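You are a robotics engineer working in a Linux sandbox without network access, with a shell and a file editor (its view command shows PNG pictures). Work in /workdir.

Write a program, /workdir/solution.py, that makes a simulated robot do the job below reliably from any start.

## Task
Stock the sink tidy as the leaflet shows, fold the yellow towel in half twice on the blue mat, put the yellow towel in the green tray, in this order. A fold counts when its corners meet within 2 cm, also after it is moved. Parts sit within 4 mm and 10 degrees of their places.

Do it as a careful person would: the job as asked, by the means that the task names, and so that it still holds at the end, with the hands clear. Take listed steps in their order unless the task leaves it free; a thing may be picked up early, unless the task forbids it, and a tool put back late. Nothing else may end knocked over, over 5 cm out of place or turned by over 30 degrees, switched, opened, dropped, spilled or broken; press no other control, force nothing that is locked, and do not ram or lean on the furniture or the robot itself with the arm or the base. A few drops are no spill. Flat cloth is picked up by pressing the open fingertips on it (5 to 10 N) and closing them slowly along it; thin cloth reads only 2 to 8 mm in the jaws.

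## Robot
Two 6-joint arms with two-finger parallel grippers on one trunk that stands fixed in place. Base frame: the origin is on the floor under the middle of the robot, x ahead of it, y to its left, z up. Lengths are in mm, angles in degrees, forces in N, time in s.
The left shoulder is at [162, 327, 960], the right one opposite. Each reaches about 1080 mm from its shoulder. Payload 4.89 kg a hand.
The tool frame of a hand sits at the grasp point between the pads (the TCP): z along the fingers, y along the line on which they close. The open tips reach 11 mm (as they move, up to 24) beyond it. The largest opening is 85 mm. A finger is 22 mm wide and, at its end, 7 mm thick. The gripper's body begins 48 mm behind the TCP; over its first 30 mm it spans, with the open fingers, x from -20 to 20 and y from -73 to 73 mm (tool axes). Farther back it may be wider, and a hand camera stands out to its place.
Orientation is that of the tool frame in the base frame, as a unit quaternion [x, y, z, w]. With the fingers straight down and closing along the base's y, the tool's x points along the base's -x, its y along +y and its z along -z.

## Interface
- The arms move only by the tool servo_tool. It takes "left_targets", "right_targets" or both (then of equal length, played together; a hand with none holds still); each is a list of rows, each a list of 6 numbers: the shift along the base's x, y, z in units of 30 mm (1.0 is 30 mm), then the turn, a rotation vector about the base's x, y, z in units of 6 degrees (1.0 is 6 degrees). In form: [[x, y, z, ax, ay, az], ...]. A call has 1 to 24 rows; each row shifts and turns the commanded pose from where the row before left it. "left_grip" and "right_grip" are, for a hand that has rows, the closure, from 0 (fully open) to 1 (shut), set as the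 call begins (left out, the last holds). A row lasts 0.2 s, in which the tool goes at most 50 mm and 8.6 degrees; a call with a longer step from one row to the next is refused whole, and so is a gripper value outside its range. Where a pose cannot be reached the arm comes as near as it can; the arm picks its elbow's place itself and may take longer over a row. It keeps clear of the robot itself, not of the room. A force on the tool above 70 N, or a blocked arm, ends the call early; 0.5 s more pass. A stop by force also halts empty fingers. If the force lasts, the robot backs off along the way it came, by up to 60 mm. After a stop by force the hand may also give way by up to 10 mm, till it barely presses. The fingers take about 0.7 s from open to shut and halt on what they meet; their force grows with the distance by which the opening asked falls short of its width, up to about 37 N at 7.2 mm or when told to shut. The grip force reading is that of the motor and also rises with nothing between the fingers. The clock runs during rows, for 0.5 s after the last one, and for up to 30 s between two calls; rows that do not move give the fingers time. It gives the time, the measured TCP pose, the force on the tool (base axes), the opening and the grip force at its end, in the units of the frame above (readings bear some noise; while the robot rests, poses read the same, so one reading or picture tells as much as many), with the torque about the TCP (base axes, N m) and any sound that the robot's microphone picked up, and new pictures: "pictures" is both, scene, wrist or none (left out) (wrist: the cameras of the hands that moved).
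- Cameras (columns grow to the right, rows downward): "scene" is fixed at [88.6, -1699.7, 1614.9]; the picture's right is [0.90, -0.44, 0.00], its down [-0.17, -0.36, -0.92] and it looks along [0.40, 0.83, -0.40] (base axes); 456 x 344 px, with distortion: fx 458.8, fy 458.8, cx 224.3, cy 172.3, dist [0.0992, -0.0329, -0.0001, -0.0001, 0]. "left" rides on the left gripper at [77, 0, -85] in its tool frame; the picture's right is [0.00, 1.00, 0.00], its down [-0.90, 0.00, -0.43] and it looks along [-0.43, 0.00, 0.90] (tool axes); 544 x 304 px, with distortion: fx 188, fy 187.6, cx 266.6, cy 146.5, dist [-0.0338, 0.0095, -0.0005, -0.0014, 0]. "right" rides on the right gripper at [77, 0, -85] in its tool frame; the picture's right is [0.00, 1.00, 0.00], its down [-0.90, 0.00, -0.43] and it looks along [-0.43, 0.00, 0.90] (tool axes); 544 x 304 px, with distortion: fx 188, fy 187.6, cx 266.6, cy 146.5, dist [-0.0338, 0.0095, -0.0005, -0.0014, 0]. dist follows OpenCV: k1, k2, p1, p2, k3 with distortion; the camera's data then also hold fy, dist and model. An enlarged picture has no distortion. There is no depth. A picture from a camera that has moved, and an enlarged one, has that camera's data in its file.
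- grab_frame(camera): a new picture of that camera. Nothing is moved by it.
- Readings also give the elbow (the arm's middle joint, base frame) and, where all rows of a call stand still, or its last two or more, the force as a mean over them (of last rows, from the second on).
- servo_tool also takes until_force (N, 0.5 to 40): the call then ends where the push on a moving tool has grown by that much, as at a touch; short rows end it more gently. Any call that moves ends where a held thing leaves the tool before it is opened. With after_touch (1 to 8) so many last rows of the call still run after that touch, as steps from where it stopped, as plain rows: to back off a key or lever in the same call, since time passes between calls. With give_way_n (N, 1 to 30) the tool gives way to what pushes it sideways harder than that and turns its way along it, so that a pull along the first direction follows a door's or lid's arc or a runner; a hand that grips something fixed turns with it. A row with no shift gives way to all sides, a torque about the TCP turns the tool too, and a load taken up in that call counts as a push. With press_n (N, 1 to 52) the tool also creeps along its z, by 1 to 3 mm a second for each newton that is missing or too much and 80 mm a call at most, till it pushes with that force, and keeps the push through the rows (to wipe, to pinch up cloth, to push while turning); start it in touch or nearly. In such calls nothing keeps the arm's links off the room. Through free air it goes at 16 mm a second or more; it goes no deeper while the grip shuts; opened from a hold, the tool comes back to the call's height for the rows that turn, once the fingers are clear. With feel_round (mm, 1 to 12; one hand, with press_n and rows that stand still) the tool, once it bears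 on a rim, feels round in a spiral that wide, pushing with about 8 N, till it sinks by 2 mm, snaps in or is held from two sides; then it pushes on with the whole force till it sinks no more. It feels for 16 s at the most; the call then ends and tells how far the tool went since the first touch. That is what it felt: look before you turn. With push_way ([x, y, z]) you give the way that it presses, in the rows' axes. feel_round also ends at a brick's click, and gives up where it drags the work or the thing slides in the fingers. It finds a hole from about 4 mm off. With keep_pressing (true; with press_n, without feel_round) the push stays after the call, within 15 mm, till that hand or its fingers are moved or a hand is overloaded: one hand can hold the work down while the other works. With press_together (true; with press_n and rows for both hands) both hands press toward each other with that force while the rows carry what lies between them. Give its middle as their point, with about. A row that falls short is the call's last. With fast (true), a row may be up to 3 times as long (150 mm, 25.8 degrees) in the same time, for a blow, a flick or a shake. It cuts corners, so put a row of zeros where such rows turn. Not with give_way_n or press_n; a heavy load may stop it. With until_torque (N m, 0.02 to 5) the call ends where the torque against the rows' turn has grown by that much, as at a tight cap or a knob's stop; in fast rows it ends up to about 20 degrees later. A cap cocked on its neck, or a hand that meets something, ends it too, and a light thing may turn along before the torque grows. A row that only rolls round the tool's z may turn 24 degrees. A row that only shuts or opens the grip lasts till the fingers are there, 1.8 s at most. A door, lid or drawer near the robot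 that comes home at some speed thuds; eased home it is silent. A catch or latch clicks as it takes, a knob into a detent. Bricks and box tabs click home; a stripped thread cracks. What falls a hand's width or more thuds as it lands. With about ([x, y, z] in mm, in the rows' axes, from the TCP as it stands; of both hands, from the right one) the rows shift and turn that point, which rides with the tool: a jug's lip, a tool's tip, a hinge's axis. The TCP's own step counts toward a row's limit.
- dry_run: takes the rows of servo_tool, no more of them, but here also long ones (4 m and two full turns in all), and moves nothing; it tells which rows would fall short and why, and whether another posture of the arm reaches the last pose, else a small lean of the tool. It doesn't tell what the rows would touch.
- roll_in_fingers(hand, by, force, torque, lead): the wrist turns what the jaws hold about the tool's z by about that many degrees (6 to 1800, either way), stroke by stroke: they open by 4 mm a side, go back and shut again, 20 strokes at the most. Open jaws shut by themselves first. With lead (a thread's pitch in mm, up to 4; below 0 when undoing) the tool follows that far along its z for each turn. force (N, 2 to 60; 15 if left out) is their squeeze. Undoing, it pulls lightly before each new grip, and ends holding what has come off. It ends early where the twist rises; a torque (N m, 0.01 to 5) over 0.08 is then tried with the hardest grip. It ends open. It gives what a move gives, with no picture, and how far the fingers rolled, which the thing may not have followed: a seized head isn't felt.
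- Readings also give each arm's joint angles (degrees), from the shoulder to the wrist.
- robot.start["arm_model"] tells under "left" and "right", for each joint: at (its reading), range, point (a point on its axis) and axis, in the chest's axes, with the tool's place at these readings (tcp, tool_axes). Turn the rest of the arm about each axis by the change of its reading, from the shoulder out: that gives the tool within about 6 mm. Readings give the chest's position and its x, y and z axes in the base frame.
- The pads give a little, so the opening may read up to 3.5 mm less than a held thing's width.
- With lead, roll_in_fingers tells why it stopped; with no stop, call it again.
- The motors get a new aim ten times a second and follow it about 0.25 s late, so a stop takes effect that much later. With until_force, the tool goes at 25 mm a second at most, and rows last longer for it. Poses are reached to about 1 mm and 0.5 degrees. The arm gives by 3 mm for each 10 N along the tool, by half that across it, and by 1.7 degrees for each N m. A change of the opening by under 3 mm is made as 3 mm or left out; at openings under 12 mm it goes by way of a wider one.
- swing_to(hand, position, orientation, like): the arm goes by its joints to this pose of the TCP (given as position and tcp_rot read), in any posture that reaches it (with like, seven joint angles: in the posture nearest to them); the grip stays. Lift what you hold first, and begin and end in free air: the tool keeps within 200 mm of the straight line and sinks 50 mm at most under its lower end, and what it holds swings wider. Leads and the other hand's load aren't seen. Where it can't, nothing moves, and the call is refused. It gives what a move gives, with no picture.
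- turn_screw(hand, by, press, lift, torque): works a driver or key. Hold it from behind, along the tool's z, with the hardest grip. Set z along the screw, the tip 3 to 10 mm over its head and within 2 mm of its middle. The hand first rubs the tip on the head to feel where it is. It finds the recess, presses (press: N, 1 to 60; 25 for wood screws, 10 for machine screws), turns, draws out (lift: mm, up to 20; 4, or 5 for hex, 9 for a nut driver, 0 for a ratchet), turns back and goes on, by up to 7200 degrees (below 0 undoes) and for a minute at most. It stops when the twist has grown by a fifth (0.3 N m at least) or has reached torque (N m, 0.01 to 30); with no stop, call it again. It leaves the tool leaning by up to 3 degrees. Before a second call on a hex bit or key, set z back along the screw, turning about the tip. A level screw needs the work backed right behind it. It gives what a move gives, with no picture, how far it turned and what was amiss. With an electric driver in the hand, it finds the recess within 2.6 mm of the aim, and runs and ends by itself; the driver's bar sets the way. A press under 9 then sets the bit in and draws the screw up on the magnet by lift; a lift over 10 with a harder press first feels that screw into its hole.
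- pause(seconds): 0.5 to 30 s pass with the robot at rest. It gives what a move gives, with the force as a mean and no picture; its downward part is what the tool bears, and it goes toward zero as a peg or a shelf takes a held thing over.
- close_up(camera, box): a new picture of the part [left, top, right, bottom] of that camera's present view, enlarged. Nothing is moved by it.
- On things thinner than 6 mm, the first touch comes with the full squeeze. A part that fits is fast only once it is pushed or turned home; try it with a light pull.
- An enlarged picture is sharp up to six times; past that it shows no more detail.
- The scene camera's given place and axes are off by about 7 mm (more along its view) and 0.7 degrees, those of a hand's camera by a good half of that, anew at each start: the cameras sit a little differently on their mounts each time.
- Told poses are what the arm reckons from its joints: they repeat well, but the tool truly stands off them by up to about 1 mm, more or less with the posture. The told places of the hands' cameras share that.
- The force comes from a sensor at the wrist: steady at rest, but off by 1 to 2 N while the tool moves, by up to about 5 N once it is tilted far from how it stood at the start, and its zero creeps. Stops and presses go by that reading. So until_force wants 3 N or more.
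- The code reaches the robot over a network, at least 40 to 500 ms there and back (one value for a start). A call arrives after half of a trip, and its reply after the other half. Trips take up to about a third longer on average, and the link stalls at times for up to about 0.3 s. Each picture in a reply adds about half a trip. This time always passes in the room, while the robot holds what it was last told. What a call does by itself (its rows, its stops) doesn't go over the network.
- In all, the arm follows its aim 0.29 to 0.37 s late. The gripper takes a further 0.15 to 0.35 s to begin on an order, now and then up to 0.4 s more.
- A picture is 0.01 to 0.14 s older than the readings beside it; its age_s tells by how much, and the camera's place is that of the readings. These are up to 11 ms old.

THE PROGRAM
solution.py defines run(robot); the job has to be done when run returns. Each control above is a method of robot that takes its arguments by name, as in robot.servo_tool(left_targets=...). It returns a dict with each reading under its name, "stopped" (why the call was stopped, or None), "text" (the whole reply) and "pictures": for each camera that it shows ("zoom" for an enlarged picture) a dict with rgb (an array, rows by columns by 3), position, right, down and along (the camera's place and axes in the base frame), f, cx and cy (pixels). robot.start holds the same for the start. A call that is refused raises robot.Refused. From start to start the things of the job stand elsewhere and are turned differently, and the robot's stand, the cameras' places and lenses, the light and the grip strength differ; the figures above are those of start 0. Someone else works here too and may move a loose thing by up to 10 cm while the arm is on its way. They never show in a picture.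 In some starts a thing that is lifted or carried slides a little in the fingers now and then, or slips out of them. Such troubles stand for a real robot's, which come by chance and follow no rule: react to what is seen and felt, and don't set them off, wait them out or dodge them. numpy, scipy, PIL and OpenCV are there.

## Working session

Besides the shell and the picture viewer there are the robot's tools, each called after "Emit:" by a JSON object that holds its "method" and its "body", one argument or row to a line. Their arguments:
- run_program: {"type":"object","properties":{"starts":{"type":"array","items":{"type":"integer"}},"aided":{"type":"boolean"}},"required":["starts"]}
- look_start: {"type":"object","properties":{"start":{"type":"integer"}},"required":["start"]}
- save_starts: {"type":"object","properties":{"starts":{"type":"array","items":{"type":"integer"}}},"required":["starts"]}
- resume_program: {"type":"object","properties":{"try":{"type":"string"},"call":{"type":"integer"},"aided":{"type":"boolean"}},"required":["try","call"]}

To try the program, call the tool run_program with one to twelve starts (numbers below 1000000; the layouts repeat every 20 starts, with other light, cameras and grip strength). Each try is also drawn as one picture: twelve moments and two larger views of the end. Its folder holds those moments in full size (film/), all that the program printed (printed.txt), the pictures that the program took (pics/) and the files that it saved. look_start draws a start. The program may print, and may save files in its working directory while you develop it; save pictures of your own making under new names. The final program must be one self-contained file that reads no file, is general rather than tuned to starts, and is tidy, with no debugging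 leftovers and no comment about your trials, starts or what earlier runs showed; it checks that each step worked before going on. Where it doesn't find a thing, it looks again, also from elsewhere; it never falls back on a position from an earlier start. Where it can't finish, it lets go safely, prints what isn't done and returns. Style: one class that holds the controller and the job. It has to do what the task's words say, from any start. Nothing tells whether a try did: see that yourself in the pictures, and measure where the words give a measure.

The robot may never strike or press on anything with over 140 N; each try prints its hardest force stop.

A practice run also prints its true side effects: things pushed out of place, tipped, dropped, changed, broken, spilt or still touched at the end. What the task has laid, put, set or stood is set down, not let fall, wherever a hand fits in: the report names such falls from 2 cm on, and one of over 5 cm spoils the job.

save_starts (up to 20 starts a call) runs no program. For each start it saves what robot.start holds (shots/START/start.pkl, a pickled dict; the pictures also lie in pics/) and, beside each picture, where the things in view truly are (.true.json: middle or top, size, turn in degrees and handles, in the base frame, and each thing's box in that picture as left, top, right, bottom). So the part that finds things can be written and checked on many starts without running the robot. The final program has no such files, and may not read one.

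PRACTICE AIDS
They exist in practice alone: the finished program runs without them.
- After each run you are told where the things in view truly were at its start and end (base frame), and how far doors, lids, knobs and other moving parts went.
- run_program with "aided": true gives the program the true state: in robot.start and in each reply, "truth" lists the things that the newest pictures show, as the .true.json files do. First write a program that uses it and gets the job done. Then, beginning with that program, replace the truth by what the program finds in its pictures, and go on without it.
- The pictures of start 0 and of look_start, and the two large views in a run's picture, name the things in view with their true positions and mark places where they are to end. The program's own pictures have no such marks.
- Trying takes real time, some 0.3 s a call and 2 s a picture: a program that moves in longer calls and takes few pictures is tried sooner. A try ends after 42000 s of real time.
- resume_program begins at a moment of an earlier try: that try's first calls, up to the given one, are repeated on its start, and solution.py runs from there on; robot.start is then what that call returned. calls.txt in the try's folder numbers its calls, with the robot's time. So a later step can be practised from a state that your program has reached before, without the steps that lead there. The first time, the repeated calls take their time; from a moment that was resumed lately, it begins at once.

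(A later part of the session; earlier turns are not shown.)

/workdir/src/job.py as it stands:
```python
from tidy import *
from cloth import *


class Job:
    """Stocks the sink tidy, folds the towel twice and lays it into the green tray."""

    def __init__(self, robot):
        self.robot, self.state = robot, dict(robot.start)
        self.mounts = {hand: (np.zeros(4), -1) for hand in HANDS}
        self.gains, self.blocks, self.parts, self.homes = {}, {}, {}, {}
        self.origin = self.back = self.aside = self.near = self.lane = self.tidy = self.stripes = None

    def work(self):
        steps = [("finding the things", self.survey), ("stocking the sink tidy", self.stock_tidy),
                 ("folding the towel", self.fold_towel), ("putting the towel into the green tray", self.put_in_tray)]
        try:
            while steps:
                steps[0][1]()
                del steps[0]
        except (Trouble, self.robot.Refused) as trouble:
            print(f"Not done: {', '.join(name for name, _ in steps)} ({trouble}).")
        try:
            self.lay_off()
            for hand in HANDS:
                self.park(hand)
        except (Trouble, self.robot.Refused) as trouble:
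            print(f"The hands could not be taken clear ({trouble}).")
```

```bash
cd /workdir && cat > tmp/wrap.py <<'E'
"""wraps the lines of src/*.py that pass 120 columns; the code stays the same"""
import ast,io,sys,textwrap,tokenize,re
W=120
def docs(s):
    L=s.split('\n')
    nodes=[n.body[0] for n in ast.walk(ast.parse(s)) if isinstance(n,(ast.FunctionDef,ast.ClassDef)) and ast.get_docstring(n)]
    for d in sorted(nodes,key=lambda d:-d.lineno):
        old=L[d.lineno-1:d.end_lineno]
        if max(map(len,old))>W:
            pad=' '*d.col_offset
            L[d.lineno-1:d.end_lineno]=textwrap.wrap(' '.join(x.strip() for x in old),W,initial_indent=pad,subsequent_indent=pad,break_on_hyphens=False)
    return '\n'.join(L)
def once(s,skip):
    L=s.split('\n'); toks=list(tokenize.generate_tokens(io.StringIO(s).readline))
    for n,l in enumerate(L,1):
        if len(l)<=W or l in skip: continue
        stack=[]; c=[]; later=False
        for i,t in enumerate(toks):
            if t.start[0]>n: break
            if t.start[0]==n and stack and i and toks[i-1].start[0]==n:
                p=toks[i-1].string; col=stack[-1][1]+1
                kind=0 if t.string=='for' else 1 if t.string in('if','else','and','or') or p==',' else 2.5 if t.string in('+','-') and l[t.end[1]]==' ' else None
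                if kind is not None and t.start[1]<=W+1 and col+len(l)-t.start[1]<=W and col+12<t.start[1]:
                    c.append((len(stack)*2+kind-t.start[1]/300,t.start[1],col))
            if t.type==tokenize.OP and t.string in '([{': stack.append(t.start)
            if t.type==tokenize.OP and t.string in ')]}': stack.pop()
        if not c or stack: skip.add(l); continue
        _,at,col=min(c); L[n-1:n]=[l[:at].rstrip(),' '*col+l[at:]]
        print(L[n-1]); print(L[n]); return '\n'.join(L)
for f in sys.argv[1:]:
    s0=open(f).read(); s=docs(s0); a=ast.dump(ast.parse(s)); skip=set()
    while True:
        t=once(s,skip)
        if t is None: break
        s=t
    assert ast.dump(ast.parse(s))==a
    open(f,'w').write(s)
    for l in s.split('\n'):
        if len(l)>W: print('LONG',f[4:],l)
E
mkdir -p tmp/src_N10 && cp src/*.py tmp/src_N10/ && python3 tmp/wrap.py src/job.py src/motion.py src/sight.py src/tidy.py src/cloth.py
```

```text
        elbow = base + along * part[:, None] + np.cross(along, across) * np.sqrt(np.maximum(425 ** 2 - part ** 2,
                                                                                            0))[:, None]
            out = np.stack([np.abs(d @ [c, s]) - size[0] / 2, np.abs(d @ [-s, c]) - size[1] / 2, points[..., 2] - top],
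                           -1)
                row = np.argmin(sum(np.linalg.norm(poses[:size + 1] - self.where(hand), axis=1)
                                    for hand, poses in plan.items()))
                return "fell short" if max(np.linalg.norm((self.where(hand) - ways[hand][-1])[:3])
                                           for hand in ways) > 15 else None
        lean, tilt, turn = (a.ravel() for a in np.meshgrid(np.arange(-36.0, 64, 4), tilts, np.arange(-360, 361, 180)
                                                           if flip else 0))
        k = np.argmin(first[i] + second[j]
                      + 2 * np.maximum(0, [[10], [22]] - self.apart(left[i], right[j], gap)).sum(0))
                over = [q if slack > 8 else self.options(hand, q, None, gap)[0][0]
                        for q, slack in zip(over, self.arm(hand, over, gap)[2])]
LONG motion.py                 fault = max(0, 12 - free.min()) + max(0, 10 - self.apart(*pair, gap)[1:-1].min()) + max(0, 2 - slack.min())
        seen = (np.asarray(points, float) - picture["position"]) @ np.c_[picture["right"], picture["down"],
                                                                         picture["along"]]
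        return cv2.remap(image, np.clip(pixels, -9999, 9999).astype(np.float32), None, cv2.INTER_LINEAR,
                         borderMode=border)
            return np.stack([1.5 * (level[..., 0] - level[..., 1]), level[..., 2] - level[..., 1],
                             0.25 * level.mean(-1)], -1)
        off = np.array([np.min([((seen - features(c)) ** 2).sum(-1) for c in shades], 0)
                        for shades in COLOURS.values()])
            return np.array([(middle + i * ratio * radius, j * radius, z)
                             for i, j in ((1, 1), (1, -1), (-1, -1), (-1, 1), (1, 1))])
        tries = tries[(np.abs((tries[:, :2] - self.origin) @ np.c_[self.back, self.aside]
                              - (205, 0)) < (215, 490)).all(1)]
        hidden = (out < np.interp(z, *np.transpose(profile), left=-1, right=-1)
                  - 0.3) | (z < sunk) & (out > self.extent(name)[1] / 2 + 1)
                place, contrast = self.snap(picture, (points + shift, ways), self.placed, place,
                                            (span, span, 1.5 * span * turn))
        inside = np.vstack([self.ring(foot + z, wide * k, ratio)[:-1:1 if ratio else 3] for z in levels
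                            for k in (0.5, 0.85)])
        starts = self.search(picture, colours, inside, outside, near, reach, np.arange(-80, 91, 10) if ratio
                             and reach > 20 else [0])
        shares = {"bottle": (0.06, 0.2, 0.58, 0.7), "brush": (0.45, 0.7, 0.9),
                  "block": (0.1, 0.4, 0.7)}.get(name, (0.15, 0.5, 0.85))
        found = self.search(picture, ["blue"] if name == "block" else colours, inside, outside, near, reach,
                            np.arange(0, 360, 15))
        return self.fit_part(picture, name, starts, Rot.from_euler("y", 90, degrees=True),
                             [-high / 2, 0, FOOT + thick / 2], True)
                strokes.append(self.ring(FOOT + rim, wide + extra, ratio and (wide * ratio + extra) / (wide + extra),
                                         middle))
        place, score = next(self.search(picture, ("white", "glare"), inside, outside, near, 150, np.arange(-88, 90, 4),
                                        0.8))
        along, across, turn = (a.reshape(-1, 1)
                               for a in np.meshgrid(np.arange(-110, 111, 2), np.arange(-6, 7, 2), [-1.5, 0, 1.5]))
                layers = np.dstack([self.tint(picture, colours)
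                                    for colours in names] + [picture["rgb"].mean(-1, np.float32)])
                share = (self.sample(picture["clear"], pixels) / np.linalg.norm((grid - picture["position"]) / 500,
                                                                                axis=-1) ** 4)[..., None]
                seen[..., 1] = np.minimum(seen[..., 1],
                                          self.sample(layers, self.project(picture, grid + 26 * UP))[..., 1])
            trays = [self.patch(cv2.dilate(colour * on_mat, np.ones((2, 2))) > 0.5, grid, 500)
                     for colour in (green, brown)]
        beyond = [light[(np.abs(u) < long / 2) & (np.abs(side * v - wide / 2 - 130) < 80) & (weight[..., 0] > 0)]
                  for side in (1, -1)]
            self.blocks[k] = (self.origin + self.back * (depth + 150), self.bearing(self.back), (300, 1200),
                              TABLE + height)
LONG sight.py     "bottle": (("green",), None, [(2, 22), (38, 22), (68, 22), (86, 22), (104, 11), (120, 11), (120, 3), (128, 3)], 62, 44, 109.6, 37, 0.8),
LONG sight.py     "brush": (("wood",), None, [(0, 24.5), (22, 24.5), (23.5, 26), (30, 25), (33, 11), (43, 13), (49, 16.5), (61, 16)], 19, 49, 46.3, 21, 0.4),
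LONG sight.py         inside = np.array([((share - 0.5) * high, k * np.interp(share * high, *np.transpose(profile)), FOOT + thick * (1 if ratio else 0.6))
        self.blocks[name] = (place[:2], place[2], (wide * (ratio or 0.9), wide * (1 if ratio else 0.9)),
                             foot + profile[-1][0])
                fits[fallen] = max(fits[fallen], self.find_upright(picture, fallen, home, 150, TABLE),
                                   key=lambda fit: fit[0])
        self.must(self.move({hand: [self.grip_pose(name, spot, turn, pitch, high) for spot in (start, end)]}, step=11,
                            rest=1))
        spots = self.origin + 65 * self.back + np.outer((middle - self.origin) @ self.aside + np.arange(-300, 301, 10),
                                                        self.aside)
            poses = [self.lying_pose(name, at, turn, lean) + [0, 0, up, 0, 0, 0] for at in (place, bench)
                     for up in (8, 75)]
        turn, lean = min(itertools.product(range(-540, 541, 180), itertools.product(range(-24, 25, 8), rolls)),
                         key=lambda plan: strain(*plan))
        start, end = self.lying_pose(name, place, turn, lean), self.lying_pose(name, bench, turn,
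                                                                               lean) - [0, 0, FOOT - TABLE, 0, 0, 0]
        under = np.linspace(start, end, 20)[:, None, :3] + self.ring(-self.extent(name)[0] / 2,
                                                                     self.extent(name)[2] / 2 + 12)
        self.move({hand: [self.where(hand) + [*-self.back * ahead, up, 0, 0, 0]
                          for ahead, up in ((45, 45), (60, 130))]}, step=16)
                        self.move({hand: [self.where(hand) - [0, 0, self.where(hand)[2] - FOOT, 0, 0, 0]]}, step=5,
                                  until_force=5)
LONG tidy.py         return FOOT if all(np.abs((place[:2] - middle) @ self.heading(np.array([angle, angle + 90]))) < np.divide(size, 2)) else TABLE
        yellow = (red > 0.9 * green) & np.where(on_mat, (green > 1.42 * blue) & (redness < 0.72),
                                                (green > 1.8 * blue) & (redness < 0.55))
        glare = (rgb[..., :2].min(-1) > 205) & (rgb[..., 2] < rgb[..., 0]
                                                + 4) & (depth < 415) & (on_mat | (redness < 0.3))
        labels = cv2.connectedComponents(cv2.morphologyEx((yellow | glare).astype(np.uint8), cv2.MORPH_OPEN,
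                                                          np.ones((3, 3))))[1]
        near = cv2.morphologyEx(solid.astype(np.uint8), cv2.MORPH_CLOSE,
                                cv2.getStructuringElement(cv2.MORPH_ELLIPSE, (21, 21))) > 0
                found.append((fits.max() + lines.mean() / 2 + lines.min() / 2 - faults[0],
                              place + [*(middle - half), 0, 0]))
        rims = [contour[:, 0]
                for contour in sorted(contours, key=cv2.contourArea, reverse=True)] or [np.zeros((0, 2), int)]
        return offsets[np.argmax(np.convolve(self.sample(stripe, points).mean(1) - np.abs(offsets) / 300, np.ones(7),
                                             "same"))]
            return self.placed(points, np.c_[self.spot(0) + tries[:, :1] * self.back,
                                             self.bearing(self.back) + tries[:, 1]])
            wishes[hand] = self.pose(point + inward * opening / 2, TABLE + 1, yaw,
                                     inward * rolls[hand]), self.heading(yaw)
            q += np.r_[wishes[hand][1] * np.clip(pitch / 1.5, -8, 8), 11 * abs(np.sin(np.radians(pitch))), 0,
                       (first - rolls[hand]) * grips[hand][1]]
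                row = np.r_[np.array([x, y, 0]) * (shift - TIP * np.radians(rolls(hand))) / 30,
                            np.array([y, -x, 0]) * rolls(hand) / 6]
                order.update({hand + "_targets": [(row / count).tolist()] * count + STILL * 2,
                              hand + "_grip": 1 - gap / 85})
        poses = self.fit({hand: (q + [0, 0, 80, 0, 0, 0], None)
                          for hand, q in self.pinch_poses(grips, kind, flip).items()}, opening)
        self.must(self.follow([{hand: (q + [*way * ahead, up, 0, 0, 0], None) for hand, q in poses.items()}
                               for ahead, up in path], **options))
        skew = np.clip(self.near_turn(self.bearing(arm) + 90 - second, 0, 180), -15,
                       15) * np.clip(np.linalg.norm(arm) / 50 - 18, 0, 1)
        return {hand: (corner[:2] + (14 + skew / 3) * self.heading(corner[2]) - (5 + abs(skew) / 5) * inward, inward,
                       yaw)}
        poses = np.array([self.pose(point, TABLE + 1.5 + 11 * abs(np.sin(np.radians(pitch))), yaw, pitch * way)
                          for pitch in pitches])
        self.lay_forward({hand: q for hand, (q, _) in abreast(DEPTH, np.sqrt((span - 6) ** 2 - sag ** 2), 0).items()},
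                         sag)
        return np.linalg.solve(axes, corner), max(np.linalg.norm(corner - tip),
                                                  *(np.ptp(np.percentile(run, [10, 90])) for run in runs))
        back = self.heading(self.near_turn(cv2.minAreaRect(rim.astype(np.float32))[2], self.bearing(self.back) + slant,
                                           90))
        margins = self.margin(corner, corner + 0.6 * left, self.unit(back)), self.margin(corner, corner + back,
                                                                                         self.unit(left))
            spots = {hand: point + 5 * out + np.outer(np.arange(18, 50, 4), self.unit(middle - point))
                     for hand, point in ends.items()}
                                    self.heading(q[3] + turn) * (q[4:] @ self.heading(q[3])))
                    for hand, q in now.items()}, faces
        wish = self.pose(start - self.back * opening / 2, TABLE - 2, self.bearing(self.aside),
                         -self.back * self.tilt(8, opening))
            rolled = max(abs(self.margin(end, (3 * end + other) / 4, -out))
                         for end, other in itertools.permutations(ends.values()))
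            self.lay_forward(self.take_edge(self.by_hand(corners[-1, 1], corners[-1, -1]), way,
                                            WIDTH)(self.edge(DEPTH))[0])
            plans = {skew: self.scoop_poses(spot, self.bearing(way) + skew, yaws[front] + skew, 56)
                     for skew in (0, 10, 20, 30)}
            free, slack = self.room(hand, [last + [*(ahead * way), up, 0, 0, 0]
                                           for ahead, up in ((-228, 245), (0, 70), (45, 70))], 22)
            poses, hang, last, way = self.plan_carry(hand, corners[-1, -1],
                                                     self.bearing(corners[1, 1] - corners[-1, -1]))
        self.glide({hand: last}, way,
                   [(-228, 230), (-225, 214), (-188, 194), (-104, 125), (-37, 48), (-12, 38), (0, 37)], step=24)
        self.must(self.follow([{hand: (last + [*way * ahead, up, 0, 0, 0], None)}
                               for ahead, up in ((42, 52), (48, 95))], step=12, gap=22))
        corners = self.find_quad(hand, self.blocks["green tray"][0],
                                 self.bearing(-way) - 36.5 - self.bearing(self.back), True)[1]
                self.follow([{hand: (self.over(120, (self.where(hand)[:2] - self.spot(0)) @ self.aside, 30, q[3]))
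                              for hand, q in now.items()}])
        self.find_lane([(0, -WIDTH / 2, 0), (0, WIDTH / 2 + 12, 0), (DEPTH, WIDTH / 2 - 12, 0),
                        (DEPTH, -WIDTH / 2 - 22, 0)])
LONG cloth.py         tips = [tip for rim in self.find_outlines(hand, near, reach + 35, True) if len(rim) for tip in self.tips_of(rim, chord)
LONG cloth.py         goal = poses[np.argmin(np.abs(pitches) + 4 * np.maximum(0, [[22], [10], [10]] - np.array([apart, *self.room(hand, poses, 38)])).sum(0))]
LONG cloth.py         self.follow([*({hand: (q, None) for hand, q in poses.items()} for poses in (lifted, turning)), abreast(220, 210, 270),
LONG cloth.py             return {hand: (row[np.argmax(np.minimum(self.distance(np.c_[row - 24 * out, np.full(8, TABLE + 20)]), 24))], -out,
LONG cloth.py             return {hand: self.pose(goal + self.left_of(-faces) * (sides[hand] + np.sign(sides[hand]) * slack / 2), TABLE, q[3] + turn,
LONG cloth.py         self.glide(poses, way, [(clear, 290), (clear - 60, 275), (brink - 135, 235), (brink - 220, 160), (brink - 268, 70),
LONG cloth.py         self.find_lane([(0, 3 - half, 0), (0, half + 20, 0), (200, half + 20, 0), (DRAW, half - 20, 45), (DRAW, -half, 45),
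LONG cloth.py             return {hand: self.pose(spots[hand] + share * (ends[hand] + offsets[hand] @ [-out, edge] - spots[hand]), TABLE + height,
LONG cloth.py             hang, last = (self.tipped(self.pose(point, FOOT, yaw + by, skew * self.heading(inward + by - 90)), lean * self.heading(inward + by))
```

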